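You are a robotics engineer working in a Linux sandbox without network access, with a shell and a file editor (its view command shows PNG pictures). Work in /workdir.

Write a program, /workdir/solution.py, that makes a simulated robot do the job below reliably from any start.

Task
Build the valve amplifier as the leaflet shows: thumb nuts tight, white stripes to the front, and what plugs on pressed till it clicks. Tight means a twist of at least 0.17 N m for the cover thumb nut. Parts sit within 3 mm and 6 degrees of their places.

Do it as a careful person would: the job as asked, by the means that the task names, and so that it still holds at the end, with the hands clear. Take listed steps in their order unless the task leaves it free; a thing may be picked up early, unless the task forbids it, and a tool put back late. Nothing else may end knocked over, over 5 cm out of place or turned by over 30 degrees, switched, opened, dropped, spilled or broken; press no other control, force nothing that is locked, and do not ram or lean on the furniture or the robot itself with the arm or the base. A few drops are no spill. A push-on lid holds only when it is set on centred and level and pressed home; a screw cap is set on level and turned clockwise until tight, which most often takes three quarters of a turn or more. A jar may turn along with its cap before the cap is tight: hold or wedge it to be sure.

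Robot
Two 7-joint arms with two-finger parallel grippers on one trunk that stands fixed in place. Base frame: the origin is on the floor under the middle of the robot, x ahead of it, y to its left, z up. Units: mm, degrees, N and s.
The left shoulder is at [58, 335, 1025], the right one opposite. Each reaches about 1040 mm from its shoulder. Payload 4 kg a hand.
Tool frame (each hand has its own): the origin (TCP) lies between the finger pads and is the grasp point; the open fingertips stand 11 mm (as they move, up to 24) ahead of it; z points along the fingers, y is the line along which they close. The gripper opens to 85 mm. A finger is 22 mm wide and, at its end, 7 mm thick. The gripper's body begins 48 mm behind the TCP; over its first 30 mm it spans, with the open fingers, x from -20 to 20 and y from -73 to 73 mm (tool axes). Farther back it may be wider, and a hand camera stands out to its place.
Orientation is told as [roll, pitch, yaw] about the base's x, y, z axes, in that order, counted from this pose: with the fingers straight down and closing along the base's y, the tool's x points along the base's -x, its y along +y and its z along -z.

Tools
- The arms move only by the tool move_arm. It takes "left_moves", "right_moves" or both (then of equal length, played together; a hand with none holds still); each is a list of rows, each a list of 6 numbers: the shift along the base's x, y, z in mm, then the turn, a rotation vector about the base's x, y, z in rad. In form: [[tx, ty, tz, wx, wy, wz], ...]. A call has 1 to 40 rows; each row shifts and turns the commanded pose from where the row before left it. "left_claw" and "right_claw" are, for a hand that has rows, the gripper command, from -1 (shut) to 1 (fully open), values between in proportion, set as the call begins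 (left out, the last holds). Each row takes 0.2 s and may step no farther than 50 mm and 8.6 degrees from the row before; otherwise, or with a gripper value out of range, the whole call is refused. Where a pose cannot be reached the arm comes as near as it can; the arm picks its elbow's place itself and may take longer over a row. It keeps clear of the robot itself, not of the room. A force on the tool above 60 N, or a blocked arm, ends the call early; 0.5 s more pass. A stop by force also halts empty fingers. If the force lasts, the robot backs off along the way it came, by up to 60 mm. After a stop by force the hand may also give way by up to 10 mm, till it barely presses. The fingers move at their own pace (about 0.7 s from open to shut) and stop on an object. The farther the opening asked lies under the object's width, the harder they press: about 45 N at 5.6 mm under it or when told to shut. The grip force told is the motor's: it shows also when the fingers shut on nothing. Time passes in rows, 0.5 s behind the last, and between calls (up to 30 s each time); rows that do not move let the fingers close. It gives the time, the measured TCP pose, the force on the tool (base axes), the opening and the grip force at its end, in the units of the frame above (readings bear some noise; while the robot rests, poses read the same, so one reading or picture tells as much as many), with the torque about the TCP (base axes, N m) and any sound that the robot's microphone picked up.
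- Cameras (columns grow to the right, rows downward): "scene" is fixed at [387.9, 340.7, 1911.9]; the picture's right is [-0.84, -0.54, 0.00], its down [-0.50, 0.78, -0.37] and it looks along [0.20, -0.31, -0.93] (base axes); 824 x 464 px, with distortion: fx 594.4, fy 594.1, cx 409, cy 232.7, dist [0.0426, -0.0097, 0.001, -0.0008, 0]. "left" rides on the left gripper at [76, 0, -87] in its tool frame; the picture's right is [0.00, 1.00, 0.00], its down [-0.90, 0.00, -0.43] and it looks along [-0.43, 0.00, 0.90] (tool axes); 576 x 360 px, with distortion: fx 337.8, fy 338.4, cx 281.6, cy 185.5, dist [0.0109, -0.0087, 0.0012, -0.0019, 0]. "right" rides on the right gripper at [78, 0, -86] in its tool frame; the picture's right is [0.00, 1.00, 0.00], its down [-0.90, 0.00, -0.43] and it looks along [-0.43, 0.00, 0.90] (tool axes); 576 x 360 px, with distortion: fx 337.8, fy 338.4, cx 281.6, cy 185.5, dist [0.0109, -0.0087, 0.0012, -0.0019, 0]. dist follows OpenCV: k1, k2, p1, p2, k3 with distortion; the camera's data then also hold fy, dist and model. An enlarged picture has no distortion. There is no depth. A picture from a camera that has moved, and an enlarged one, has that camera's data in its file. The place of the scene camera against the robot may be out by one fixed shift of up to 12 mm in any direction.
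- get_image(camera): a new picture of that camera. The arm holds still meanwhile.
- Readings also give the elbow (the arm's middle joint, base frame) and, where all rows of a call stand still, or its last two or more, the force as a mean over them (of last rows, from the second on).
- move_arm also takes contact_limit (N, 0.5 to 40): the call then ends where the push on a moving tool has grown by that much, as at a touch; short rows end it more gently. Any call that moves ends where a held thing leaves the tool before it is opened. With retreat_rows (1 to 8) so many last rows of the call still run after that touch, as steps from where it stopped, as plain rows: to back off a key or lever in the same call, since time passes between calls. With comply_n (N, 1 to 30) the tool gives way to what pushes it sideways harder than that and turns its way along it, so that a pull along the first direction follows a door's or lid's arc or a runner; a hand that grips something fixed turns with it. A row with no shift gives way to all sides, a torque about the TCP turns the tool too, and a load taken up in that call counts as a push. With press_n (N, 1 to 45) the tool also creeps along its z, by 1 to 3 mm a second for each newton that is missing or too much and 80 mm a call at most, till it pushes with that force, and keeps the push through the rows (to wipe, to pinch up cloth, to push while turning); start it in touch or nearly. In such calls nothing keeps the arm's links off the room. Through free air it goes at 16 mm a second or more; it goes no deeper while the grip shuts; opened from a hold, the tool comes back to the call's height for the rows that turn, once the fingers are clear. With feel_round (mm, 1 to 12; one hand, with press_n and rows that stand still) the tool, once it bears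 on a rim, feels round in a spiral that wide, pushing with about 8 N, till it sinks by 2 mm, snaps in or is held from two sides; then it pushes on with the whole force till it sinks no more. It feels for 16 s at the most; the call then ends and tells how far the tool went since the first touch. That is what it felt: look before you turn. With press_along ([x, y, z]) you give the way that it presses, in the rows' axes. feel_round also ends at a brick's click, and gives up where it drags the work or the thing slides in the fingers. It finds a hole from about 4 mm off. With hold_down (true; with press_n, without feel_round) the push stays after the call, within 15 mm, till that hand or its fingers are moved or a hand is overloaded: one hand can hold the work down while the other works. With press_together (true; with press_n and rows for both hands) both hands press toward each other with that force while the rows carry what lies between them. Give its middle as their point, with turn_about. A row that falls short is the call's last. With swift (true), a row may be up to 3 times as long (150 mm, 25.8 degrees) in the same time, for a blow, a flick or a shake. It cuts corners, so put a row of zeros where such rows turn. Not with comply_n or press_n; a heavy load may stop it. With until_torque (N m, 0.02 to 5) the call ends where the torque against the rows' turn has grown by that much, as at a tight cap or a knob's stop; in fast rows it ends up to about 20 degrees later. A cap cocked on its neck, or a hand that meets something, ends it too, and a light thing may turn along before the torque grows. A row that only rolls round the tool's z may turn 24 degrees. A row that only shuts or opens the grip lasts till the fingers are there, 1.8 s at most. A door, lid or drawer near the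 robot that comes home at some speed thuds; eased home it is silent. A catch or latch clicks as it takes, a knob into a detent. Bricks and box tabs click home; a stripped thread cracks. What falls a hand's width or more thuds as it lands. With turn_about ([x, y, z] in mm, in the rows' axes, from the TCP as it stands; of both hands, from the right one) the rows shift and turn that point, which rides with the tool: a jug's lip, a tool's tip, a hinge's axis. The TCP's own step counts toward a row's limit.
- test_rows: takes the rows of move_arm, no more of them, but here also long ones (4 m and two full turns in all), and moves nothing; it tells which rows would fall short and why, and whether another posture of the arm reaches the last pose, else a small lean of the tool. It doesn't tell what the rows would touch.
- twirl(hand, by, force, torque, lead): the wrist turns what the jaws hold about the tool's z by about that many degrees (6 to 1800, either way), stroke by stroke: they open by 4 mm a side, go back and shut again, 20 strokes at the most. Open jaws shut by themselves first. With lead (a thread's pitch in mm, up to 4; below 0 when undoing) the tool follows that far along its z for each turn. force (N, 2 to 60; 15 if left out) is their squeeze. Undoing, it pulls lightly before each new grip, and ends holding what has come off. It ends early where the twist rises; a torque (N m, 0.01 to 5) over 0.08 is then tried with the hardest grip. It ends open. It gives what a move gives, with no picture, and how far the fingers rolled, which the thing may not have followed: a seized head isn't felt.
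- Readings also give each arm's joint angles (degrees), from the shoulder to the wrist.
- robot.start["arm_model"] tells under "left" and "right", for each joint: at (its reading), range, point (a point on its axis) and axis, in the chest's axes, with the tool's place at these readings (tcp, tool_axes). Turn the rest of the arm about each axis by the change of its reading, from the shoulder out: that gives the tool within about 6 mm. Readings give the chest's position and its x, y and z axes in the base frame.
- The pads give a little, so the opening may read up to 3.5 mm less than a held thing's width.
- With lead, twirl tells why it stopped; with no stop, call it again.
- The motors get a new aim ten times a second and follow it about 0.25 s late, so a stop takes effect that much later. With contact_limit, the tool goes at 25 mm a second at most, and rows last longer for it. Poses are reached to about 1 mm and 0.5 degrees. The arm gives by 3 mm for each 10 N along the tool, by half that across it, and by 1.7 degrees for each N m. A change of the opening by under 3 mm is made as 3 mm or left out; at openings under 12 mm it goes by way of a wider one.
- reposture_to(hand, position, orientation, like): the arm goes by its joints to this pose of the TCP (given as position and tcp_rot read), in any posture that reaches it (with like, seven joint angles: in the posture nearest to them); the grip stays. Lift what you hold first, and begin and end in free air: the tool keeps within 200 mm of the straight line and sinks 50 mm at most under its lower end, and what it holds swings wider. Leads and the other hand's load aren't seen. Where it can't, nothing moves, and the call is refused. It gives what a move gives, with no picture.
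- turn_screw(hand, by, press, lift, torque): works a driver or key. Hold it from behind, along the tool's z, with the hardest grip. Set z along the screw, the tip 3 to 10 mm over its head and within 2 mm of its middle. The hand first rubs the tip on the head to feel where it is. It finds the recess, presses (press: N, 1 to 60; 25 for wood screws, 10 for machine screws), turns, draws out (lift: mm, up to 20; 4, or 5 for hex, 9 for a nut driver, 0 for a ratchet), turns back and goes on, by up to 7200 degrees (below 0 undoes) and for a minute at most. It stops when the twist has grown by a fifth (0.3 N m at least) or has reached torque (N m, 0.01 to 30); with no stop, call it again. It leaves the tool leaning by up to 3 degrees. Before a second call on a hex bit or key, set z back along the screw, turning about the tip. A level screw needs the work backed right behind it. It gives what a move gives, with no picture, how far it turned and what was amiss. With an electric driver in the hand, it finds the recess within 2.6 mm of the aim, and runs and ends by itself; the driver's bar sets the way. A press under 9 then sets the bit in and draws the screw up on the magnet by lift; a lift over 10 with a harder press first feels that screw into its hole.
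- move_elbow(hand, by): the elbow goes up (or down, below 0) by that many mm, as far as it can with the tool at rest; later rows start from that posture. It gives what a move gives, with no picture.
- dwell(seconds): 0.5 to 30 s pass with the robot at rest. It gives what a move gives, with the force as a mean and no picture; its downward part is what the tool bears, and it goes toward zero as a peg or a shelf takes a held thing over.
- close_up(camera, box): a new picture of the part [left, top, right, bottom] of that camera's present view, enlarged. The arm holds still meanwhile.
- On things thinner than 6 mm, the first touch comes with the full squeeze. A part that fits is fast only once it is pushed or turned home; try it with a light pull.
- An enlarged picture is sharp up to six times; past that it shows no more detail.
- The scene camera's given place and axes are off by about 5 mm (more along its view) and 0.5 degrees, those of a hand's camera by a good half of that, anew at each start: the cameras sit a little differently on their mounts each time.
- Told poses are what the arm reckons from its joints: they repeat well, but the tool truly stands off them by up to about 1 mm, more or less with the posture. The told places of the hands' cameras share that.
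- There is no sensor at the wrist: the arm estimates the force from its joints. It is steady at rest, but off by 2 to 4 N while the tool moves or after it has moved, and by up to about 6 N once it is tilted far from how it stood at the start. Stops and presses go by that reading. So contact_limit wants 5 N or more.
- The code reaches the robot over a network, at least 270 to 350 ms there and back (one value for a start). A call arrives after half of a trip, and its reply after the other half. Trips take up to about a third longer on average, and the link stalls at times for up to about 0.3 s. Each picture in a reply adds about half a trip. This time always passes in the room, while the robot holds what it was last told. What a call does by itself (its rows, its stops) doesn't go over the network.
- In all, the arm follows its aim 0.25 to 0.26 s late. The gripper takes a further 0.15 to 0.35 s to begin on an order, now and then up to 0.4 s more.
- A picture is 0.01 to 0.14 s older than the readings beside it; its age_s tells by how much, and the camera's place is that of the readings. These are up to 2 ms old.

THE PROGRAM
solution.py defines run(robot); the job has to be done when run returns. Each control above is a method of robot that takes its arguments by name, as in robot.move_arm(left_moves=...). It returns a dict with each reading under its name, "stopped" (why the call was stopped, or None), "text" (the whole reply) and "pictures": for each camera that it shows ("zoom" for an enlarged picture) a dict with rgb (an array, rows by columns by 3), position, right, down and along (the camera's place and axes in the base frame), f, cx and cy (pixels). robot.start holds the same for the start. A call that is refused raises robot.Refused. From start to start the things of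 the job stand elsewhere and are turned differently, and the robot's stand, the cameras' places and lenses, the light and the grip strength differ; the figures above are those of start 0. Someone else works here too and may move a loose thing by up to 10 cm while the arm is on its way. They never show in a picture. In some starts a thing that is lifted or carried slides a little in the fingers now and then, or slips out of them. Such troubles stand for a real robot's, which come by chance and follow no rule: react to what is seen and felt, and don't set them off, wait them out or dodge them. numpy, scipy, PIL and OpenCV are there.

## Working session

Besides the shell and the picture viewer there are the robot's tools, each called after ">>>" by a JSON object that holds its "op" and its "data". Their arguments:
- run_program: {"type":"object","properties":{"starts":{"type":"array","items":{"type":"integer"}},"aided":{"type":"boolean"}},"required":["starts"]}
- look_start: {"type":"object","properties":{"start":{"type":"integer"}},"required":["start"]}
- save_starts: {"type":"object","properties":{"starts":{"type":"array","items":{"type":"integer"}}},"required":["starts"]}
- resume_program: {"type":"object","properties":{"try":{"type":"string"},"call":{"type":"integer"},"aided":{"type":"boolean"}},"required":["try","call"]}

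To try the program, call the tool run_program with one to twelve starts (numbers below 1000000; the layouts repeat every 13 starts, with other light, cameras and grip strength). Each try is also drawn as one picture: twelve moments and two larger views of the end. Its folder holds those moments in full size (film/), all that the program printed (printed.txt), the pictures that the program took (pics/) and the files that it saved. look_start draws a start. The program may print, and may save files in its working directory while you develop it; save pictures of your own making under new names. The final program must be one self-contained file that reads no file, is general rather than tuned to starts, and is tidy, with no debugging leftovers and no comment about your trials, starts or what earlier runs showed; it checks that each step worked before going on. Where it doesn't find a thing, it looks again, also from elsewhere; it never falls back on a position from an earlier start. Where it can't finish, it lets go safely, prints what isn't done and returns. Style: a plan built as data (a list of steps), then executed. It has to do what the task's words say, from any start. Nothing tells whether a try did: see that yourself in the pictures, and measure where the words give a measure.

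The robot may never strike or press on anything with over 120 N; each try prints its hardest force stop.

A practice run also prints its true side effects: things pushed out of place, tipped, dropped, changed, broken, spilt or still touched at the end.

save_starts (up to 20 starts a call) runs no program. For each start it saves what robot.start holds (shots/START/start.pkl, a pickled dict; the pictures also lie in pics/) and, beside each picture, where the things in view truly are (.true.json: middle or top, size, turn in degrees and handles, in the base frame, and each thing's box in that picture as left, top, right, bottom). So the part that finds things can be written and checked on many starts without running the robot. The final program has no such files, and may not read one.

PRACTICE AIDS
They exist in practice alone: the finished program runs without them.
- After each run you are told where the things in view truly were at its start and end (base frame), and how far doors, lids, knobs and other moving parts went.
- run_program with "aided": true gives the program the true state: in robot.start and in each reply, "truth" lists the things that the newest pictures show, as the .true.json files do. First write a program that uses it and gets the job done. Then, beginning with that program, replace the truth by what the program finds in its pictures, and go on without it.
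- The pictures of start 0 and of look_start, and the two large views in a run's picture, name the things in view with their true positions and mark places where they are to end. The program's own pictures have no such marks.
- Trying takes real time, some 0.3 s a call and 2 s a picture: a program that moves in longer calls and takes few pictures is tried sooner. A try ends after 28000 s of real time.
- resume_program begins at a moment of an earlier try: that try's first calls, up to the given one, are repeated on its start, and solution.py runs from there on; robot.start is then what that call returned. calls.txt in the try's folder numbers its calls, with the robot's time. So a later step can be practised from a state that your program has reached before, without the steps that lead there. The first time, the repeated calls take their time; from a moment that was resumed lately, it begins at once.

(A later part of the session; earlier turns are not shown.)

```bash
cd /workdir && awk -F'[][ ]' '$2>=395 && $2<=530' runs/021_start147/log.txt | grep -vE "chassis 0|review False|other |stripe " | cut -c1-200 | grep -vE "mv l [0-9]+ \{\}" | sed 's/q \[.*//; s/the force on the tool changed.*now li//' | head -120
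```

```text
[395 v73 837s]   call move_arm {'press_n': 28, 'press_along': [0, 0, -1]} None ['heard: snap'] [-6.2, 4.0, 19.5] 34.8 []
[395 v73 837s]     mv l 3 {'ess_n': 28, 'along': [0, 0, -1]} at [686.  -18.6 874.2] err [ 0.9 -0.1  2.8] 0.3 F [-6.2  4.  19.5] Mz 0.1 w 34.8 
[396 v73 839s]   call move_arm {'press_n': 6, 'press_along': [0, 0, -1]} None [] [-3.1, 0.9, 7.7] 34.8 []
[396 v73 839s]     mv l 3 {'ess_n': 6, 'along': [0, 0, -1]} at [686.  -18.5 874.2] err [0.  0.1 0. ] 0.0 F [-3.1  0.9  7.7] Mz 0.1 w 34.8 
[397 v73 841s]     mv l 1 {'_claw': 0.22} at [686.  -18.6 874.2] err [ 0.  -0.1  0. ] 0.1 F [ 0.5 -1.1 -2.1] Mz 0.08 w 52.8 
[400 v74 844s] check rectifier False 0.93 89 [0.3 0.1 0.7] 1.0 -0.0
[401 v74 848s]     mv l 8 {'_claw': 0.41} at [602.6  30.9 973.1] err [ 1.3 -0.1 -1.2] 0.6 F [-0.7  0.1  1.9] Mz 0.01 w 60.9 
[402 v75 848s] check rectifier True 0.76 81 [ 0.2  0.7 -0.7] 1.1 -1.1
[402 v75 848s] PRINT done: put on rectifier 1
[402 v75 848s] == done; next: put on power valve 1 cpu 84 real 2359
[402 v75 848s] plan power valve [735.5 264.7 809.1] 0 left 0.8 margin 9.0 w 28 tilts 10 10 to [687.5 101.  823.1] 0 True
[403 v75 854s]     mv l 8 {'_claw': 0.04} at [734.  267.7 886.2] err [-0.7  0.   1.6] 0.4 F [-0.4 -1.1 -1.6] Mz 0.19 w 44.7 
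[404 v76 854s] review True power valve 0 [735.5 264.7 809.1] [-0.4  2.7 -0. ] 0.55 37 2.7 3.2
[406 v76 859s]     mv l 7 {'limit': 9} at [735.3 269.8 820.3] err [ 1.  -0.6 -0.4] 0.4 F [0.7 2.6 0.5] Mz 0.13 w 44.7 
[407 v77 859s] at grasp 0.57 49 3.1 [-0.8  0.2  0.1  0.5 -0.8 -0. ] hand off [ 0.8 -1.   0.9]
[408 v77 861s]     mv l 1 {'limit': 9} at [734.  271.  821.5] err [0.6 0.5 0.7] 0.1 F [-1.2  0.6 -0.9] Mz 0.07 w 44.7 
[409 v77 863s]     mv l 1 {'_claw': -1.0} at [734.  270.9 821.5] err [0.6 0.4 0.7] 0.1 F [-0.8  0.6 -0.5] Mz 0.05 w 28.5 
[412 v78 866s] held 0.62 48 2.69 [[-0.2 -0.  -0.2] [-0.  -0.4 -0. ]] 0.71 62 3.03 [[ -0.4  -0.  -12.5] [  0.1   1.5  -0. ]]
[412 v78 866s] line up [-0.3 -1.2 15.2] 1.6 1.58
[413 v78 868s]     mv l 2 {'limit': 9} at [687.5 103.6 895.1] err [ 1.  -0.3 -0.5] 0.1 F [-0.4 -0.6 -2.3] Mz -0.08 w 28.5 
[414 v79 868s] held 0.71 55 3.1 [[-0.1  0.2 -0. ] [-0.1 -0.6 -0. ]] 0.69 54 2.97 [[-0.   0.1 -0.7] [-0.1 -1.  -0. ]]
[414 v79 868s] line up [ 0.1 -0.1 16. ] 0.5 0.27
[415 v79 870s]     mv l 2 {'limit': 9} at [687.4 103.7 896.1] err [ 1.  -0.5  0.5] 0.5 F [-1.3 -0.8 -2.4] Mz -0.06 w 28.5 
[416 v79 873s]     mv l 9 {'limit': 7} at [687.4 103.7 880.7] err [ 1.  -0.5  2.6] 0.2 F [ 0.  -0.7  0.9] Mz -0.01 w 28.5 
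[416 v79 873s] lowered 1.1
[417 v79 874s]   call move_arm {'press_n': 28, 'press_along': [0, 0, -1]} None [] [-3.4, 2.4, 22.0] 28.5 []
[417 v79 874s]     mv l 3 {'ess_n': 28, 'along': [0, 0, -1]} at [688.9 103.1 880.7] err [ 2.5 -1.1  2.6] 1.0 F [-3.4  2.4 22. ] Mz -0.08 w 28.5 
[418 v79 876s]   call move_arm {'press_n': 37, 'press_along': [0, 0, -1]} None [] [-7.0, 0.7, 34.4] 28.5 []
[418 v79 876s]     mv l 3 {'ess_n': 37, 'along': [0, 0, -1]} at [690.1 102.7 880.7] err [ 1.2 -0.4  0. ] 0.3 F [-7.   0.7 34.4] Mz -0.07 w 28.5 
[419 v79 877s]   call move_arm {'press_n': 45, 'press_along': [0, 0, -1]} None [] [-7.5, 3.5, 41.2] 28.5 []
[419 v79 877s]     mv l 3 {'ess_n': 45, 'along': [0, 0, -1]} at [691.7 101.9 880.3] err [ 1.6 -0.8 -0.4] 0.7 F [-7.5  3.5 41.2] Mz -0.05 w 28.5 
[421 v79 880s]   call move_arm {'press_n': 6, 'press_along': [0, 0, -1]} None [] [4.3, 0.0, 13.2] 28.5 []
[421 v79 880s]     mv l 3 {'ess_n': 6, 'along': [0, 0, -1]} at [691.8 101.7 880.4] err [ 0.1 -0.2  6.1] 0.4 F [ 4.3  0.  13.2] Mz -0.01 w 28.5 
[422 v79 882s]     mv l 1 {'_claw': 0.04} at [691.7 101.7 880.2] err [-0.1  0.  -0.2] 0.0 F [ 1.2  2.  -1.7] Mz -0.08 w 44.7 
[424 v79 884s] plan power valve [688.  101.3 857.9] 0 left 0.3 margin 9.0 w 28 tilts 10 10 to [688.  101.3 822.9] 0 True
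[425 v79 888s]     mv l 6 {'_claw': 0.41} at [ 572.6  152.9 1017.2] err [ 0.6 -0.2 -0.2] 0.3 F [ 2.  -0.4 -0.6] Mz -0.14 w 60.9 
[426 v80 888s] review True power valve 2 [688.  101.3 857.9] [3.2 4.3 0.1] 0.24 18 -1.0 -1.0
[426 v80 888s] searched [('power valve', array([661., 158., 777.]), 88)]
[426 v80 888s] plan power valve [574.7 265.6 809.1] 0 left 0.9 margin 9.0 w 28 tilts 10 10 to [688.  101.3 822.9] 0 True
[427 v80 893s]     mv l 5 {'_claw': 0.04} at [574.9 268.2 885. ] err [ 0.2 -0.5  0.5] 0.5 F [ 1.9  0.9 -0.2] Mz 0.09 w 44.7 
[428 v81 893s] review True power valve 0 [574.7 265.6 809.1] [0.4 2.2 0. ] 0.5 33 2.8 3.3
[430 v81 898s]     mv l 7 {'limit': 9} at [575.3 270.8 821.3] err [ 0.3 -0.1  0.6] 0.4 F [0.9 1.  0.8] Mz -0.09 w 44.7 
[431 v82 898s] at grasp 0.62 53 3.2 [ 0.1 -0.2  0.   0.6  0.2 -0. ] hand off [-0.2  0.2 -0.1]
[432 v82 900s]     mv l 1 {'_claw': -1.0} at [575.2 270.8 821.6] err [0.2 0.1 0.8] 0.1 F [1.  1.4 0.9] Mz -0.12 w 28.5 
[435 v83 905s] held 0.63 49 2.58 [[ 0.  -0.1 -0.1] [ 0.1 -0.3  0. ]] 0.71 61 3.05 [[ -0.1   0.1 -12.3] [ -0.    1.    0. ]]
[435 v83 905s] line up [-0.2  0.5 14.9] 0.9 0.86
[436 v83 908s]     mv l 2 {'limit': 9} at [687.4 103.4 895.5] err [ 0.8 -0.7 -0.1] 0.3 F [ 1.6  1.1 -2.6] Mz -0.07 w 28.5 
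[437 v84 908s] held 0.75 59 2.92 [[-0.1 -0.  -0. ] [ 0.  -0.3  0. ]] 0.68 55 2.83 [[ 0.2 -0.  -1.1] [ 0.1 -0.4  0. ]]
[437 v84 908s] line up [ 0.3 -0.4 15.7] 0.3 0.58
[438 v84 910s]     mv l 2 {'limit': 9} at [687.4 103.6 896.2] err [ 1.1 -0.7  0.7] 0.4 F [ 0.8  2.7 -1.7] Mz -0.07 w 28.5 
[439 v84 912s]     mv l 9 {'limit': 7} at [687.1 103.6 881. ] err [ 0.8 -0.7  3. ] 0.4 F [3.7 2.6 4.3] Mz 0.12 w 28.5 
[439 v84 912s] lowered 1.5
[440 v84 914s]   call move_arm {'press_n': 28, 'press_along': [0, 0, -1]} None [] [-0.4, -0.2, 21.2] 28.5 []
[440 v84 914s]     mv l 3 {'ess_n': 28, 'along': [0, 0, -1]} at [689.4 103.  880.7] err [ 3.1 -1.3  2.7] 1.1 F [-0.4 -0.2 21.2] Mz 0.13 w 28.5 
[441 v84 915s]   call move_arm {'press_n': 37, 'press_along': [0, 0, -1]} None [] [-4.6, 3.8, 33.2] 28.5 []
[441 v84 915s]     mv l 3 {'ess_n': 37, 'along': [0, 0, -1]} at [691.5 102.3 880.5] err [ 2.1 -0.7 -0.2] 0.5 F [-4.6  3.8 33.2] Mz 0.09 w 28.5 
[442 v84 916s]   call move_arm {'press_n': 45, 'press_along': [0, 0, -1]} None [] [-8.9, 5.6, 43.9] 28.5 []
[442 v84 916s]     mv l 3 {'ess_n': 45, 'along': [0, 0, -1]} at [691.5 102.3 880.5] err [0. 0. 0.] 0.1 F [-8.9  5.6 43.9] Mz 0.07 w 28.5 
[443 v84 918s]   call move_arm {} stopped in row 3 (left hand): the arm was blocked; the commanded pose is now the measured one [] [-0.7, 2.8, 3.3] 28.5 []
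[444 v84 920s]     mv l 1 {'_claw': -0.06} at [695.6  99.7 878.7] err [ 0.1 -0.2 -1.2] 0.0 F [0.5 1.7 2.1] Mz 0.09 w 40.5 
[445 v84 922s] plan power valve [687.9 101.5 858. ] 0 left 0.3 margin 9.0 w 28 tilts 10 10 to [687.9 101.5 823. ] 0 True
[446 v84 926s]     mv l 6 {'_claw': 0.41} at [ 571.6  153.7 1016.3] err [-0.3  0.5 -1.1] 0.2 F [ 2.6 -0.5  1.5] Mz -0.14 w 60.3 
[447 v85 926s] review True power valve 0 [687.9 101.5 858. ] [ 4.   1.7 -0.7] 0.23 17 -0.9 -1.0
[447 v85 926s] searched []
[448 v85 929s]     mv l 4 {'_claw': 0.41} at [ 653.4  152.2 1083. ] err [ 0.6 -1.   0.6] 0.5 F [-0.7  1.   0.9] Mz -0.23 w 60.3 
[449 v86 929s] searched []
[450 v86 932s]     mv l 5 {'_claw': 0.41} at [ 663.1  248.  1038.2] err [1.3 0.3 0.7] 0.4 F [ 2.2  1.8 -1. ] Mz -0.35 w 60.3 
[451 v87 932s] searched []
[453 v87 940s]     mv r 14 {'_claw': 0.41} at [ 639.2   -7.6 1055.9] err [1.1 1.4 0.6] 0.8 F [-0.4 -2.5 -2.3] Mz 0.19 w 60.0 
[454 v88 940s] searched [('power valve', array([607., 192., 777.]), 90)]
[454 v88 940s] plan power valve [656.2 330.5 809.1] 0 left 1.5 margin 9.0 w 28 tilts 10 10 to [687.9 101.5 823. ] 0 True
[455 v88 948s]     mv r 14 {} at [ 401.  -500.2 1080.1] err [ 1.  -0.2  0.1] 0.4 F [-0.6 -0.2 -0.3] Mz 0.03 w 60.0 
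[456 v88 950s]     mv l 10 {'_claw': 0.04} at [653.4 330.3 883.8] err [ 0.3 -0.4 -0.8] 0.2 F [ 0.1 -1.   0.3] Mz -0.03 w 44.4 
[457 v89 950s] review True power valve 0 [656.2 330.5 809.1] [-1.2  4.3  0.1] 0.61 40 3.0 2.3
[457 v89 950s] searched []
[458 v89 953s]     mv l 4 {'_claw': 0.41} at [ 573.6  327.9 1027.5] err [0.2 1.  0.7] 0.4 F [ 1.5 -1.3 -1.8] Mz 0.13 w 60.3 
[459 v90 953s] searched []
[460 v90 956s]     mv l 4 {'_claw': 0.41} at [ 604.9  437.1 1009.7] err [0.6 0.2 0. ] 0.4 F [0.9 1.2 0.7] Mz -0.12 w 60.3 
[461 v91 956s] searched [('power valve', array([655., 335., 809.]), 0)]
[461 v91 956s] plan power valve [654.6 195.1 809.1] 0 left 0.6 margin 9.0 w 28 tilts 10 10 to [687.9 101.5 823. ] 0 True
[463 v91 970s]   call reposture_to {'hand': 'left'} None [] [1.0, -1.5, 0.0] 60.3 []
[464 v91 973s]     mv l 8 {'_claw': 0.41} at [504.7 165.4 945.3] err [-1.6 -0.8 -0.6] 0.5 F [ 0.7 -0.4  1.6] Mz 0.11 w 60.3 
[465 v92 973s] review True power valve 0 [654.6 195.1 809.1] [0.1 0.7 0.1] 0.7 46 2.8 2.8
[466 v92 975s]     mv l 6 {'_claw': 0.41} at [590.8 284.8 981.3] err [ 1.5 -0.   0.8] 0.2 F [ 0.7  2.6 -0.2] Mz -0.32 w 60.3 
[467 v93 975s] review True power valve 0 [654.7 195.8 809.2] [-0.6  0.3 -0.1] 0.71 49 2.8 2.7
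[468 v93 979s]     mv l 10 {'_claw': 0.41} at [582.7  80.7 960.7] err [-1.   0.6 -0.4] 0.6 F [ 0.5 -3.   0.3] Mz 0.19 w 60.3 
[469 v94 979s] review True power valve 0 [654.1 196.1 809.1] [ 1.3 -0.2  0.1] 0.62 40 3.0 2.9
[470 v94 982s]     mv l 7 {'_claw': 0.41} at [638.2 215.5 935.2] err [ 1.5 -1.5  1.1] 0.6 F [ 1.1  1.5 -0.4] Mz 0.09 w 60.3 
[471 v95 982s] review True power valve 0 [655.4 196.  809.1] [-0.4 -0.1 -0. ] 0.77 29 2.0 2.0
[472 v95 984s]     mv l 3 {'_claw': 0.41} at [637.2 169.2 932. ] err [ 0.9  1.2 -0.7] 0.4 F [-0.1  1.1 -1. ] Mz 0.04 w 60.3 
[473 v96 984s] review True power valve 0 [655.  195.9 809.1] [-0.3  0.5  0. ] 0.61 37 2.9 2.8
[474 v96 988s]     mv l 11 {'_claw': 0.41} at [542.4 225.7 976.6] err [0.9 0.8 0.4] 0.4 F [1.  1.8 0.3] Mz -0.05 w 60.3 
[475 v97 988s] review True power valve 0 [654.7 196.5 809.1] [-1.1 -0.7 -0.1] 0.5 32 3.4 3.2
[476 v97 992s]     mv l 11 {'_claw': 0.41} at [522.4 121.7 945.9] err [ 0.9 -0.3  0.3] 0.5 F [ 0.9  0.7 -1.1] Mz -0.08 w 60.3 
[477 v98 992s] review True power valve 0 [653.5 195.8 809. ] [-0.1 -0.7  0.1] 0.58 36 2.6 2.7
[479 v100 992s] plan power valve [653.4 195.1 809.1] 0 left 0.9 margin 9.0 w 28 tilts 10 10 to [687.9 101.5 823. ] 0 True
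[480 v100 998s]     mv l 5 {'_claw': 0.04} at [650.7 195.4 884.6] err [0.4 0.1 0. ] 0.5 F [ 0.6 -1.6 -1.8] Mz -0.07 w 44.4 
[481 v101 998s] review True power valve 0 [653.4 195.1 809.1] [ 1.7  0.6 -0. ] 0.79 36 1.9 1.9
[483 v101 1003s]     mv l 6 {'limit': 9} at [653.  196.6 828.4] err [0.9 0.7 1.7] 0.3 F [1.4 1.6 3.3] Mz 0.04 w 44.7 
[484 v102 1003s] at grasp 0.61 58 2.1 [ 0.3  0.5  0.1 -0.3 -0.5  0. ] hand off [ 0.7 -0.1 -1.1]
[485 v102 1005s]     mv l 1 {'limit': 9} at [652.5 196.8 827.6] err [0.3 0.3 0.8] 0.1 F [0.3 2.9 2.7] Mz 0.04 w 44.7 
[486 v102 1007s]     mv l 1 {'_claw': -1.0} at [652.1 195.3 825.5] err [-0.1 -1.2 -1.3] 0.6 F [-0.3  1.2  1.1] Mz -0.02 w 28.5 
[489 v103 1011s] held 0.43 36 2.87 [[-0.4 -0.2 -0.1] [-0.   0.1 -0. ]] 0.59 55 3.09 [[ 0.7 -0.  -6. ] [-0.2 -0.6 -0. ]]
[489 v103 1011s] line up [-1.5  0.6 20.3] 1.0 1.8
[490 v103 1013s]     mv l 2 {'limit': 9} at [686.  103.  894.1] err [ 0.4  0.  -1. ] 0.2 F [1.6 0.3 1.9] Mz -0.07 w 28.5 
[491 v104 1013s] held 0.67 61 2.88 [[ 0.1  0.1 -0.1] [ 0.  -0.3  0. ]] 0.58 51 2.8 [[ 0.7  0.3 -4.6] [-0.3 -1.5 -0. ]]
[491 v104 1013s] line up [-0.2  0.3 15. ] 0.2 0.39
[492 v104 1015s]     mv l 2 {'limit': 9} at [686.3 103.1 895.4] err [ 0.9 -0.1  0.2] 0.3 F [0.9 1.4 0.1] Mz -0.08 w 28.5 
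[493 v104 1018s]   call move_arm {'contact_limit': 7} stopped in row 9 (left hand):  [] [-1.3, 0.2, -1.0] 28.5 []
[493 v104 1018s]     mv l 9 {'limit': 7} at [685.6 103.5 882. ] err [0.2 0.3 4.3] 0.5 F [-1.3  0.2 -1. ] Mz -0.09 w 28.5 
[493 v104 1018s] lowered 2.8
[494 v104 1019s]   call move_arm {'press_n': 28, 'press_along': [0, 0, -1]} None [] [-5.7, 3.4, 13.8] 28.5 []
[494 v104 1019s]     mv l 3 {'ess_n': 28, 'along': [0, 0, -1]} at [685.4 103.4 874.4] err [-0.2 -0.1 -7.6] 0.1 F [-5.7  3.4 13.8] Mz -0.06 w 28.5 
[495 v104 1020s]   call move_arm {'press_n': 37, 'press_along': [0, 0, -1]} None ['heard: snap'] [-11.3, 5.4, 32.3] 28.5 []
[495 v104 1020s]     mv l 3 {'ess_n': 37, 'along': [0, 0, -1]} at [685.2 103.4 873.7] err [-0.2  0.  -0.7] 0.3 F [-11.3   5.4  32.3] Mz -0.13 w 28.5 
[496 v104 1022s]   call move_arm {'press_n': 6, 'press_along': [0, 0, -1]} None [] [-4.4, 4.0, 8.3] 28.5 []
[496 v104 1022s]     mv l 3 {'ess_n': 6, 'along': [0, 0, -1]} at [685.3 103.3 873.7] err [ 0.1 -0.1  0. ] 0.1 F [-4.4  4.   8.3] Mz -0.14 w 28.5 
[497 v104 1024s]     mv l 1 {'_claw': 0.04} at [685.3 103.3 873.6] err [ 0.   0.  -0.1] 0.0 F [0.2 1.7 0.5] Mz -0.09 w 44.7 
[500 v105 1026s] check power valve False 0.74 68 [0.6 0.2 1. ] 1.7 0.0
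[501 v105 1029s]     mv l 5 {'_claw': 0.41} at [565.7 124.2 951.1] err [ 0.3 -0.2 -0.3] 0.3 F [0.4 0.2 0.4] Mz 0.05 w 60.9 
```

```bash
cd /workdir && grep -E "fingers|survey|merits" runs/021_start147/log.txt | head; grep "stripe" runs/021_start147/log.txt | awk -F'[][ ]' '$2>=400 && $2<=480'; OMP_NUM_THREADS=1 python3 vv.py runs/021_start147 76 77 78 79 92 93 94 95 97
```

```text
[16 v9 36s] fingers left 1.0 [ 0.3  3.3 -0.7] [0.8 0.8 0.8]
[17 v10 36s] fingers right 1.0 [1.6 1.8 0.6] [0.8 0.8 0.8]
[17 v10 36s] chassis merits [-249, 2362]
[17 v10 36s] survey [700.  -21.  811.6] -89.91902906863292 []
[40 v17 110s] PRINT   the cover is no longer between the fingers
[400 v74 844s] stripe 0 False 0 0.0
[402 v75 848s] stripe 136 True 10 0.0
[465 v92 973s] stripe 6 True 4 1.0
[467 v93 975s] stripe 4 False 6 1.0
[469 v94 979s] stripe 3 True 10 1.0
[471 v95 982s] stripe 0 False 0 0.0
[473 v96 984s] stripe 0 False 0 0.0
[475 v97 988s] stripe 0 True 10 0.0
[477 v98 992s] stripe 32 True 3 0.0
[479 v100 992s] stripe 116 False 10 0.0
```

View /workdir/view/vv.png

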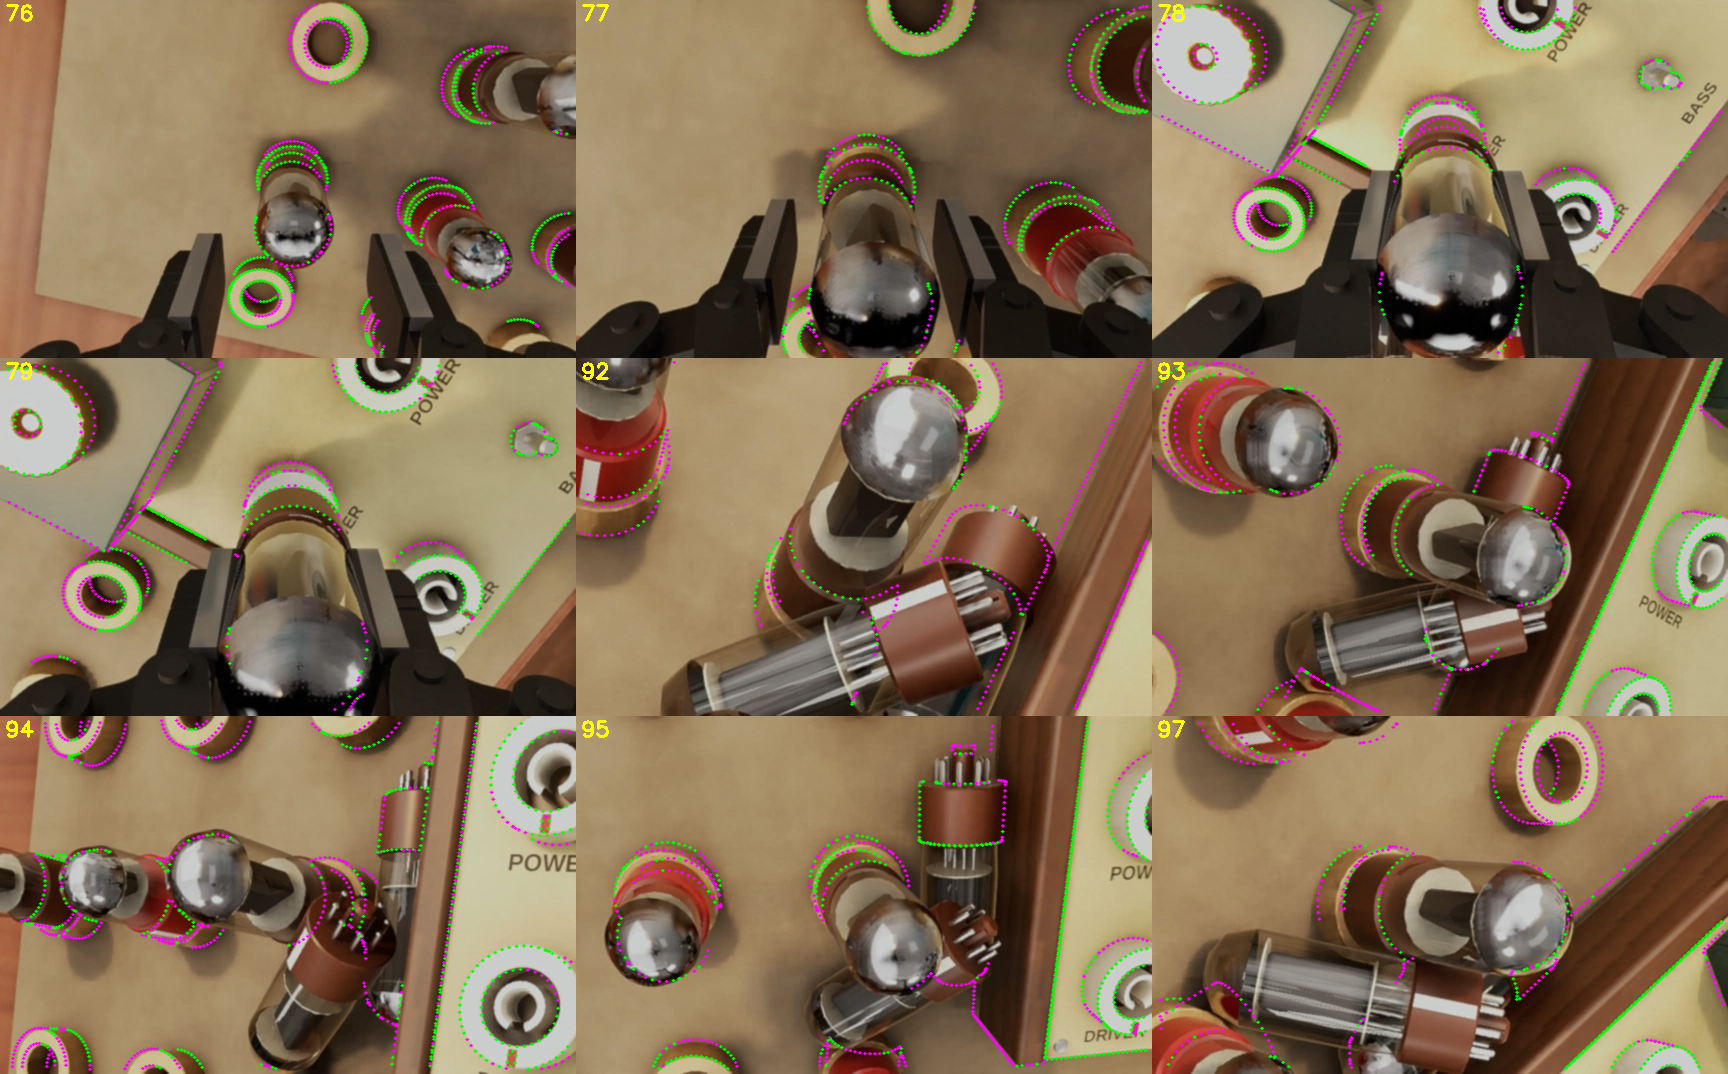

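```bash
cd /workdir && for s in 143 148; do echo $s; awk '/next: put on knob 1/{f=1} f' runs/021_start$s/log.txt | grep -E "plan|PRINT|check|line up|lowered|heard: [a-z]|at grasp" | cut -c1-150 | sed 's/call move_arm//; s/.press_along.: .0, 0, -1.//' | head -75; done
```

```text
143
[445 v113 912s] plan knob [ 611.6 -261.1  769.8] 0 right 5.0 margin 9.0 w 26 tilts 20 20 to [562.4  -6.1 812.5] 0 True
[448 v114 920s] plan knob [ 613.  -263.9  769.7] 0 right 5.9 margin 9.0 w 26 tilts 20 20 to [562.4  -6.1 812.5] 0 True
[453 v116 927s] at grasp 0.78 60 2.0 [-0.1 -0.1  0.9 -0.2  0.   0. ] hand off [-0.   0.   1.1]
[457 v117 936s] line up [-2.4  0.6 28.3] 0.6 2.48
[459 v118 939s] line up [ 0.9  0.1 17.7] 0.5 0.89
[461 v118 944s] lowered 2.8
[462 v118 945s]    {'press_n': 28, } None ['heard: snap'] [-6.4, -0.5, 23.7] 25.5 []
[466 v119 950s] check knob True 0.79 60 [-0.6  0.2  1.5] 0.2 0.2
[466 v119 950s] PRINT done: put on knob 1
[466 v119 950s] plan knob [ 626.4 -412.7  769.4] 0 right 1.7 margin 9.0 w 26 tilts 0 0 to [563.1 -65.4 813. ] 0 True
[468 v120 955s] plan knob [ 622.6 -410.3  769.9] 0 right 2.5 margin 9.0 w 26 tilts 0 0 to [563.1 -65.4 813. ] 0 True
[473 v122 961s] at grasp 0.87 93 3.7 [ 0.  -0.3  1.   0.3  0.1  0. ] hand off [-0.3 -0.2  1.1]
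[477 v123 968s] line up [-3.   0.4 28.5] 0.9 3.27
[479 v124 970s] line up [ 0.1 -0.6 17.9] 8.1 1.88
[481 v125 972s] line up [-1.8 -0.1 17.9] 0.3 1.8
[483 v125 976s] lowered 14.6
[484 v125 977s] lowered 14.8
[486 v126 978s] line up [ 1.2  0.3 21.7] 0.4 1.25
[488 v127 980s] line up [-0.4 -0.4 17.1] 0.2 0.55
[490 v127 984s] lowered 13.7
[491 v127 985s] lowered 14.2
[493 v127 990s] lowered 4.0
[495 v127 993s]    {'press_n': 37, } None ['heard: snap'] [-10.1, -1.1, 34.0] 25.5 []
[499 v128 998s] check knob True 0.89 101 [-0.7 -1.5  2.1] 0.4 -5.9
[499 v128 998s] plan knob [563.8 -65.2 822.1] 0 right 1.5 margin 9.0 w 26 tilts 0 0 to [565.4 -66.  812.7] 0 True
[504 v130 1004s] at grasp 0.75 84 4.4 [-0.3  0.2  0.3  0.3  0.1 -0.1] hand off [0.5 0.3 0.6]
[506 v130 1008s]    {} None ['heard: pop'] [-1.2, 1.0, 1.4] 25.9 []
[508 v131 1009s] line up [ 1.2  0.6 28.8] 0.8 1.37
[510 v132 1011s] line up [-0.7  0.1 16.9] 0.2 0.81
[512 v132 1015s] lowered 11.9
[513 v132 1017s] lowered 3.8
[515 v132 1020s]    {'press_n': 37, } None ['heard: snap'] [-13.4, 1.1, 34.0] 25.9 []
[519 v133 1025s] check knob True 0.87 79 [-0.8 -1.2  2. ] 0.4 -3.3
[519 v133 1025s] PRINT done: put on knob 2
[519 v133 1025s] plan knob [ 758.4 -454.4  769.4] 0 right 3.5 margin 9.0 w 26 tilts 10 10 to [ 563.8 -124.5  812.7] 0 True
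[521 v134 1030s] plan knob [ 755.2 -452.8  771.6] 5 right 2.8 margin 9.0 w 26 tilts 5 10 to [ 563.8 -124.5  812.7] 0 True
[523 v135 1032s] plan knob [ 756.  -452.9  769.9] 0 right 3.0 margin 9.0 w 26 tilts 10 10 to [ 563.8 -124.5  812.7] 0 True
[525 v136 1035s] plan knob [ 757.  -452.3  769.4] 0 right 3.4 margin 9.0 w 26 tilts 10 10 to [ 563.8 -124.5  812.7] 0 True
[530 v138 1041s] at grasp 0.9 108 2.5 [-0.5 -0.1  1.8  0.3 -0.4  0. ] hand off [-0.2  0.6  2.6]
[535 v139 1049s] line up [ 0.7 -2.6 36.8] 10.6 2.7
[537 v140 1051s] line up [-1.6 -1.6 18.3] 0.3 2.31
[539 v141 1053s] line up [-0.2 -0.2 17.7] 0.2 0.31
[541 v141 1057s] lowered 13.4
[542 v141 1058s] lowered 13.7
[544 v142 1060s] line up [-0.1 -0.6 21.8] 0.4 0.62
[546 v143 1061s] line up [ 0.   0.8 17.6] 0.2 0.82
[548 v143 1065s] lowered 13.8
[549 v143 1066s] lowered 13.8
[551 v143 1072s] lowered 3.9
[552 v143 1073s]    {'press_n': 28, } None ['heard: snap'] [-8.2, 1.5, 23.8] 25.5 []
[556 v144 1078s] check knob True 0.87 105 [ 1.  -1.1  2.2] 0.4 -8.0
[556 v144 1078s] plan knob [ 562.4 -123.   822.2] 0 right 4.0 margin 5.0 w 26 tilts 0 0 to [ 563.6 -122.2  812.8] 0 True
[561 v146 1084s] at grasp 0.74 81 4.2 [-0.1  0.3  0.5  0.3 -0.  -0.1] hand off [-0.  -0.1  0.3]
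[563 v146 1088s]    {} None ['heard: pop'] [-2.9, 2.2, -0.9] 25.5 []
[565 v147 1089s] line up [ 0.6  1.1 34.4] 1.7 1.31
[567 v148 1092s] line up [ 0.1  0.1 16.7] 0.1 0.12
[569 v148 1097s] lowered 2.0
[570 v148 1098s]    {'press_n': 28, } None ['heard: snap'] [-6.1, 2.7, 22.6] 25.5 []
[574 v149 1103s] check knob True 0.81 67 [-0.5  0.3  0.9] 0.1 -7.1
[574 v149 1103s] plan knob [ 562.1 -123.6  822.3] 0 right 3.9 margin 5.0 w 26 tilts 0 0 to [ 562.1 -123.6  812.9] 0 True
[579 v151 1110s] at grasp 0.67 72 4.1 [ 0.2  0.6  0.8  0.4 -0.6 -0. ] hand off [-0.  -0.5  1.3]
[582 v151 1114s]    {} None ['heard: pop'] [-1.2, 1.3, -0.4] 25.5 []
[584 v152 1115s] line up [ 0.2 -0.7 29.5] 2.3 0.76
[586 v153 1118s] line up [-1.4 -0.7 17.4] 0.1 1.6
[588 v154 1120s] line up [-0.2  0.8 17.8] 0.1 0.79
[590 v154 1124s] lowered 11.6
[591 v154 1125s] lowered 11.7
[593 v155 1126s] line up [ 1.2 -0.4 22.1] 0.8 1.3
[595 v156 1128s] line up [-0.6 -0.  17.2] 0.4 0.58
[597 v156 1133s] lowered 2.8
[598 v156 1134s]    {'press_n': 28, } None ['heard: snap'] [-6.0, 1.7, 24.1] 25.5 []
[602 v157 1139s] check knob True 0.84 70 [-0.5  0.3  0.8] 0.1 -7.1
[602 v157 1139s] plan knob [ 562.3 -123.7  822.3] 0 right 2.9 margin 9.0 w 26 tilts 10 10 to [ 562.3 -123.7  812.9] 0 True
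[607 v159 1145s] at grasp 0.85 102 3.6 [-0.2 -0.1  0.1  0.1 -0.3  0. ] hand off [-0.  -0.7  1. ]
[609 v159 1149s]    {} None ['heard: pop'] [-0.9, 2.3, 0.4] 25.9 []
148
[489 v106 1019s] plan knob [ 539.4 -234.4  772.7] 3 right 2.5 margin 9.0 w 26 tilts 7 10 to [626.6  38.6 814.9] 0 True
[491 v107 1024s] plan knob [ 540.  -234.5  771.1] 5 right 1.8 margin 9.0 w 26 tilts 6 10 to [626.6  38.6 814.9] 0 True
[493 v108 1026s] plan knob [ 539.8 -234.9  771.4] 1 right 1.9 margin 9.0 w 26 tilts 10 10 to [626.6  38.6 814.9] 0 True
[498 v110 1033s] at grasp 0.94 111 3.1 [ 0.2  0.   0.1  0.1 -0.2 -0. ] hand off [-0.4 -0.1 -0.3]
[502 v111 1039s] line up [ 0.2  0.5 28.1] 0.5 0.7
[504 v112 1041s] line up [ 0.3  0.1 17.7] 0.4 0.41
[506 v112 1046s] lowered 7.4
[508 v112 1048s]    {'press_n': 37, } None ['heard: snap'] [-8.3, -6.2, 32.0] 25.6 []
[513 v113 1054s] check knob True 0.9 105 [-0.4  0.8  0. ] 0.3 -0.3
[513 v113 1054s] PRINT done: put on knob 1
[513 v113 1054s] plan knob [ 813.9 -324.2  772. ] 0 right 3.2 margin 9.0 w 26 tilts 20 20 to [626.3 -19.8 814.4] 0 True
[515 v114 1059s] plan knob [ 814.  -324.2  771.7] 0 right 10.7 margin 9.0 w 26 tilts 10 10 to [626.3 -19.8 814.4] 0 True
[520 v116 1070s] at grasp 0.84 67 3.7 [-0.2  0.1 -0.4  0.   0.1 -0. ] hand off [ 0.5 -0.6 -0.5]
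[524 v117 1079s] line up [ 3.5 -0.7 43.1] 0.3 3.61
[526 v118 1082s] line up [ 1.2  1.4 17.3] 0.2 1.88
[528 v119 1084s] line up [ 0.4 -0.1 17.2] 0.3 0.45
[530 v119 1088s] lowered 12.2
[531 v119 1090s] lowered 12.2
[533 v120 1091s] line up [-0.2  0.7 21.1] 0.2 0.7
[535 v121 1093s] line up [ 0.  -1.4 17. ] 0.2 1.45
[537 v122 1095s] line up [ 0.2  0.2 17.6] 0.3 0.25
[539 v122 1100s] lowered 11.7
[540 v122 1101s] lowered 11.7
[542 v122 1112s] lowered 2.0
[544 v122 1115s]    {'press_n': 37, } None ['heard: snap'] [-8.2, -7.5, 33.0] 25.6 []
[549 v123 1121s] check knob True 0.96 76 [-1.9  4.  -1. ] 0.2 -5.7
[549 v123 1121s] plan knob [628.6 -20.9 825.2] 0 right 1.6 margin 9.0 w 26 tilts 0 0 to [623.1 -21.8 815.8] 0 True
[554 v125 1128s] at grasp 0.95 98 3.8 [ 0.2 -0.1  0.  -0.1 -0.1 -0. ] hand off [-0.2  0.3  0.9]
[557 v125 1133s]    {} None ['heard: pop'] [0.6, -1.1, 2.1] 25.6 []
[559 v126 1134s] line up [ 0.9 -0.3 28.7] 1.0 0.96
[567 v131 1148s] PRINT   the chassis was not where it had been
[571 v132 1158s] line up [-0.5  0.6 13.7] 1.0 0.85
[573 v132 1162s] lowered -0.6
[575 v132 1165s] plan knob [ 696.  -258.   772.2] 0 right 4.2 margin 9.0 w 26 tilts 0 0 to [627.  -20.4 815.1] 0 True
[581 v134 1175s] at grasp 0.9 86 2.9 [-0.3 -0.1 -0.4  0.  -0.1  0. ] hand off [ 0.5 -0.  -0.1]
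[585 v135 1184s] line up [ 1.6  0.3 29.1] 0.6 1.67
[587 v136 1187s] line up [ 0.1  0.6 17. ] 0.4 0.65
[589 v136 1192s] lowered 1.1
[592 v136 1196s]    {'press_n': 45, } None ['heard: snap'] [-8.8, -5.2, 41.3] 25.2 []
[597 v137 1202s] check knob True 0.91 75 [ 0.1  3.3 -0.7] 0.3 -6.0
[597 v137 1202s] plan knob [623.7 -19.5 825.2] 0 right 1.4 margin 9.0 w 26 tilts 0 0 to [623.7 -19.5 815.8] 0 True
[602 v139 1209s] at grasp 0.91 96 3.5 [-0.   0.2 -0.3  0.1 -0.  -0. ] hand off [ 0.1 -0.5  0.4]
[604 v139 1213s]    {} None ['heard: pop'] [0.4, -0.7, 0.8] 25.6 []
[606 v140 1214s] line up [-0.1  0.6 28.9] 0.9 0.67
[608 v141 1217s] line up [ 0.2 -0.1 17.4] 0.3 0.22
[610 v141 1221s] lowered 11.8
[611 v141 1222s] lowered 11.8
[613 v142 1224s] line up [-0.1  0.1 21.2] 0.1 0.16
[615 v143 1225s] line up [ 0.  -0.1 17.6] 0.1 0.07
[617 v143 1230s] lowered 11.9
[618 v143 1231s] lowered 11.9
[620 v143 1237s] lowered -0.2
[623 v143 1242s]    {'press_n': 45, } None ['heard: snap'] [-7.2, -4.5, 37.8] 25.2 []
[625 v143 1245s]    {'right_claw': -0.24705882352941178} None ['heard: pop'] [-0.2, -0.6, 0.0] 32.0 []
[626 v143 1247s]    {} None ['heard: snap'] [0.7, -0.5, 0.3] 32.0 []
[628 v144 1248s] check knob True 0.9 75 [ 0.2  3.3 -0.9] 0.3 -7.5
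[628 v144 1248s] plan knob [626.5 -19.5 825.2] 0 right 2.7 margin 9.0 w 26 tilts 0 0 to [623.7 -19.5 815.8] 0 True
[632 v146 1257s] plan knob [626.8 -20.4 823.6] 0 right 3.3 margin 5.0 w 26 tilts 0 0 to [623.7 -19.5 815.8] 0 True
[637 v148 1264s] at grasp 0.0 0 0.0 [ 0.  0. -0. -0. -0. -0.] hand off [ 0.2 -0.6 -0.6]
[640 v148 1268s]    {} None ['heard: pop'] [-0.2, -0.1, 2.6] 25.6 []
[642 v149 1270s] line up [-2.3  0.6 29.4] 9.2 5.47
[644 v150 1272s] PRINT   the knob is not between the fingers as it was
[648 v151 1279s] line up [-0.3 -0.3 14.8] 0.5 0.45
[650 v151 1283s] lowered 0.4
[652 v151 1286s] plan knob [ 586.  -258.   772.2] 0 right 1.7 margin 9.0 w 26 tilts 0 0 to [627.3 -20.1 815.5] 0 True
[657 v153 1292s] at grasp 0.88 80 3.2 [-0.3  0.  -0.3  0.   0.1 -0. ] hand off [ 0.3  0.3 -0.4]
[661 v154 1299s] line up [ 1.6 -0.  27.9] 5.6 1.58
[663 v155 1302s] line up [-1.   0.2 17.9] 0.5 1.04
[665 v156 1304s] line up [ 0.4  0.1 17.3] 0.4 0.41
[667 v156 1309s] lowered 9.7
[668 v156 1310s] lowered 10.2
[670 v157 1311s] line up [-1.1  0.5 20.7] 0.8 1.25
[672 v158 1313s] line up [ 0.3  0.2 17.6] 0.2 0.37
[674 v158 1318s] lowered 10.5
[675 v158 1320s] lowered 10.5
```

```bash
cd /workdir && awk '/next: put on knob 1/{f=1} f' runs/021_start143/log.txt | awk -F'[][ ]' '$2>=556 && $2<=575' | cut -c1-200 | sed 's/q \[.*//'; OMP_NUM_THREADS=1 python3 vv.py runs/021_start143 139 140 141 144 145 146 147 148 149
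```

```text
[556 v144 1078s] chassis 0.54 97 [ 0.2  0.3  0.2  0.  -0.  -0. ]
[556 v144 1078s] stripe 78 True 10 -1.0
[556 v144 1078s] check knob True 0.87 105 [ 1.  -1.1  2.2] 0.4 -8.0
[556 v144 1078s] plan knob [ 562.4 -123.   822.2] 0 right 4.0 margin 5.0 w 26 tilts 0 0 to [ 563.6 -122.2  812.8] 0 True
[557 v144 1080s]     mv r 3 {'_claw': -0.11} at [ 561.6 -123.5  879.8] err [-0.8 -0.5  0.1] 0.5 F [-2.   0.8  0.9] Mz -0.02 w 38.5 
[558 v145 1080s] review True knob 5 [ 562.4 -123.   822.2] [0.5 0.2 0.8] 0.88 70 0.8 0.6
[558 v145 1080s] stripe 54 True 10 -0.0
[559 v145 1082s]     mv r 1 {} at [ 563.8 -122.2  878.9] err [-0.1 -0.5 -0.9] 0.2 F [-0.8  0.6  0.5] Mz 0.02 w 38.5 
[560 v145 1084s]     mv r 4 {'limit': 9} at [ 563.8 -121.5  839.6] err [-0.1  0.2 -0.6] 0.2 F [-1.2  1.9  0.4] Mz 0.15 w 38.5 
[561 v146 1084s] at grasp 0.74 81 4.2 [-0.1  0.3  0.5  0.3 -0.  -0.1] hand off [-0.  -0.1  0.3]
[562 v146 1087s]     mv r 1 {'_claw': -1.0} at [ 563.6 -121.5  840.2] err [-0.3  0.1 -0.2] 0.1 F [-1.7  2.5  0.9] Mz 0.12 w 25.5 
[563 v146 1088s]   call move_arm {} None ['heard: pop'] [-2.9, 2.2, -0.9] 25.5 []
[563 v146 1088s]     mv r 2 {} at [ 563.8 -122.1  861.9] err [-0.1 -0.5 -0.5] 0.1 F [-2.9  2.2 -0.9] Mz 0.06 w 25.5 
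[564 v146 1089s]     mv r 2 {} at [ 563.4 -121.8  873.5] err [-0.2  0.3 -0. ] 0.4 F [-1.   2.8 -0.7] Mz 0.12 w 25.5 
[565 v147 1089s] chassis 0.57 67 [-0.9 -1.2  0.3 -0.   0.   0.1]
[565 v147 1089s] held 0.62 57 3.7 [[-0.3 -0.  -0.3] [ 0.1  0.   0. ]] 0.32 25 2.27 [[  0.7  -0.  -13. ] [ -0.  -15.9  -0. ]]
[565 v147 1089s] stripe 93 True 10 -1.0
[565 v147 1089s] line up [ 0.6  1.1 34.4] 1.7 1.31
[566 v147 1092s]     mv r 3 {'limit': 9} at [ 562.5 -123.   856.3] err [-0.4  0.1 -0.9] 0.1 F [0.1 1.5 0.7] Mz 0.04 w 25.5 
[567 v148 1092s] chassis 0.55 73 [ 0.  -0.1  0.3  0.   0.  -0. ]
[567 v148 1092s] held 0.63 72 3.75 [[ 0.1 -0.  -0.2] [ 0.1  0.1  0. ]] 0.52 64 3.84 [[-0.6  0.2  1.3] [-0.  11.7  0. ]]
[567 v148 1092s] stripe 101 True 10 -1.0
[567 v148 1092s] line up [ 0.1  0.1 16.7] 0.1 0.12
[568 v148 1094s]     mv r 2 {'limit': 9} at [ 562.5 -123.1  856.7] err [-0.2  0.2 -1. ] 0.1 F [0.3 1.3 0.6] Mz 0.03 w 25.5 
[569 v148 1097s]   call move_arm {'contact_limit': 7} stopped in row 10 (right hand): the force on the tool changed by as much as was asked; the commanded pose now  [] [-1.3, 1.1, 1.6] 25.5 []
[569 v148 1097s]     mv r 10 {'limit': 7} at [ 562.5 -122.7  842.2] err [-0.2  0.6  4.3] 0.1 F [-1.3  1.1  1.6] Mz 0.14 w 25.5 
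[569 v148 1097s] lowered 2.0
[570 v148 1098s]   call move_arm {'press_n': 28, 'press_along': [0, 0, -1]} None ['heard: snap'] [-6.1, 2.7, 22.6] 25.5 []
[570 v148 1098s]     mv r 3 {'ess_n': 28, 'along': [0, 0, -1]} at [ 562.7 -122.2  840.2] err [ 0.2  0.5 -2. ] 0.2 F [-6.1  2.7 22.6] Mz 0.02 w 25.5 
[571 v148 1100s]   call move_arm {'press_n': 6, 'press_along': [0, 0, -1]} None [] [-2.2, 3.1, 6.1] 25.5 []
[571 v148 1100s]     mv r 3 {'ess_n': 6, 'along': [0, 0, -1]} at [ 562.8 -122.2  840.2] err [0.1 0.  0. ] 0.1 F [-2.2  3.1  6.1] Mz 0.04 w 25.5 
[572 v148 1101s]     mv r 1 {'_claw': -0.11} at [ 562.8 -122.2  840.2] err [0. 0. 0.] 0.1 F [-0.5  1.3  0.5] Mz 0.12 w 38.1 
[573 v148 1103s]     mv r 3 {} at [ 562.8 -122.8  881.9] err [ 0.  -0.6 -2.2] 0.8 F [-1.7  1.9  0.5] Mz 0.04 w 38.1 
[574 v149 1103s] chassis 0.68 58 [-0.2 -0.6 -0.5  0.  -0.  -0.4]
[574 v149 1103s] stripe 63 True 10 -1.0
[574 v149 1103s] check knob True 0.81 67 [-0.5  0.3  0.9] 0.1 -7.1
[574 v149 1103s] plan knob [ 562.1 -123.6  822.3] 0 right 3.9 margin 5.0 w 26 tilts 0 0 to [ 562.1 -123.6  812.9] 0 True
[575 v149 1105s]     mv r 2 {'_claw': -0.11} at [ 561.5 -123.4  883. ] err [-0.6  0.2 -0.6] 0.3 F [-1.7  1.4  0.6] Mz 0.06 w 38.1 
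```

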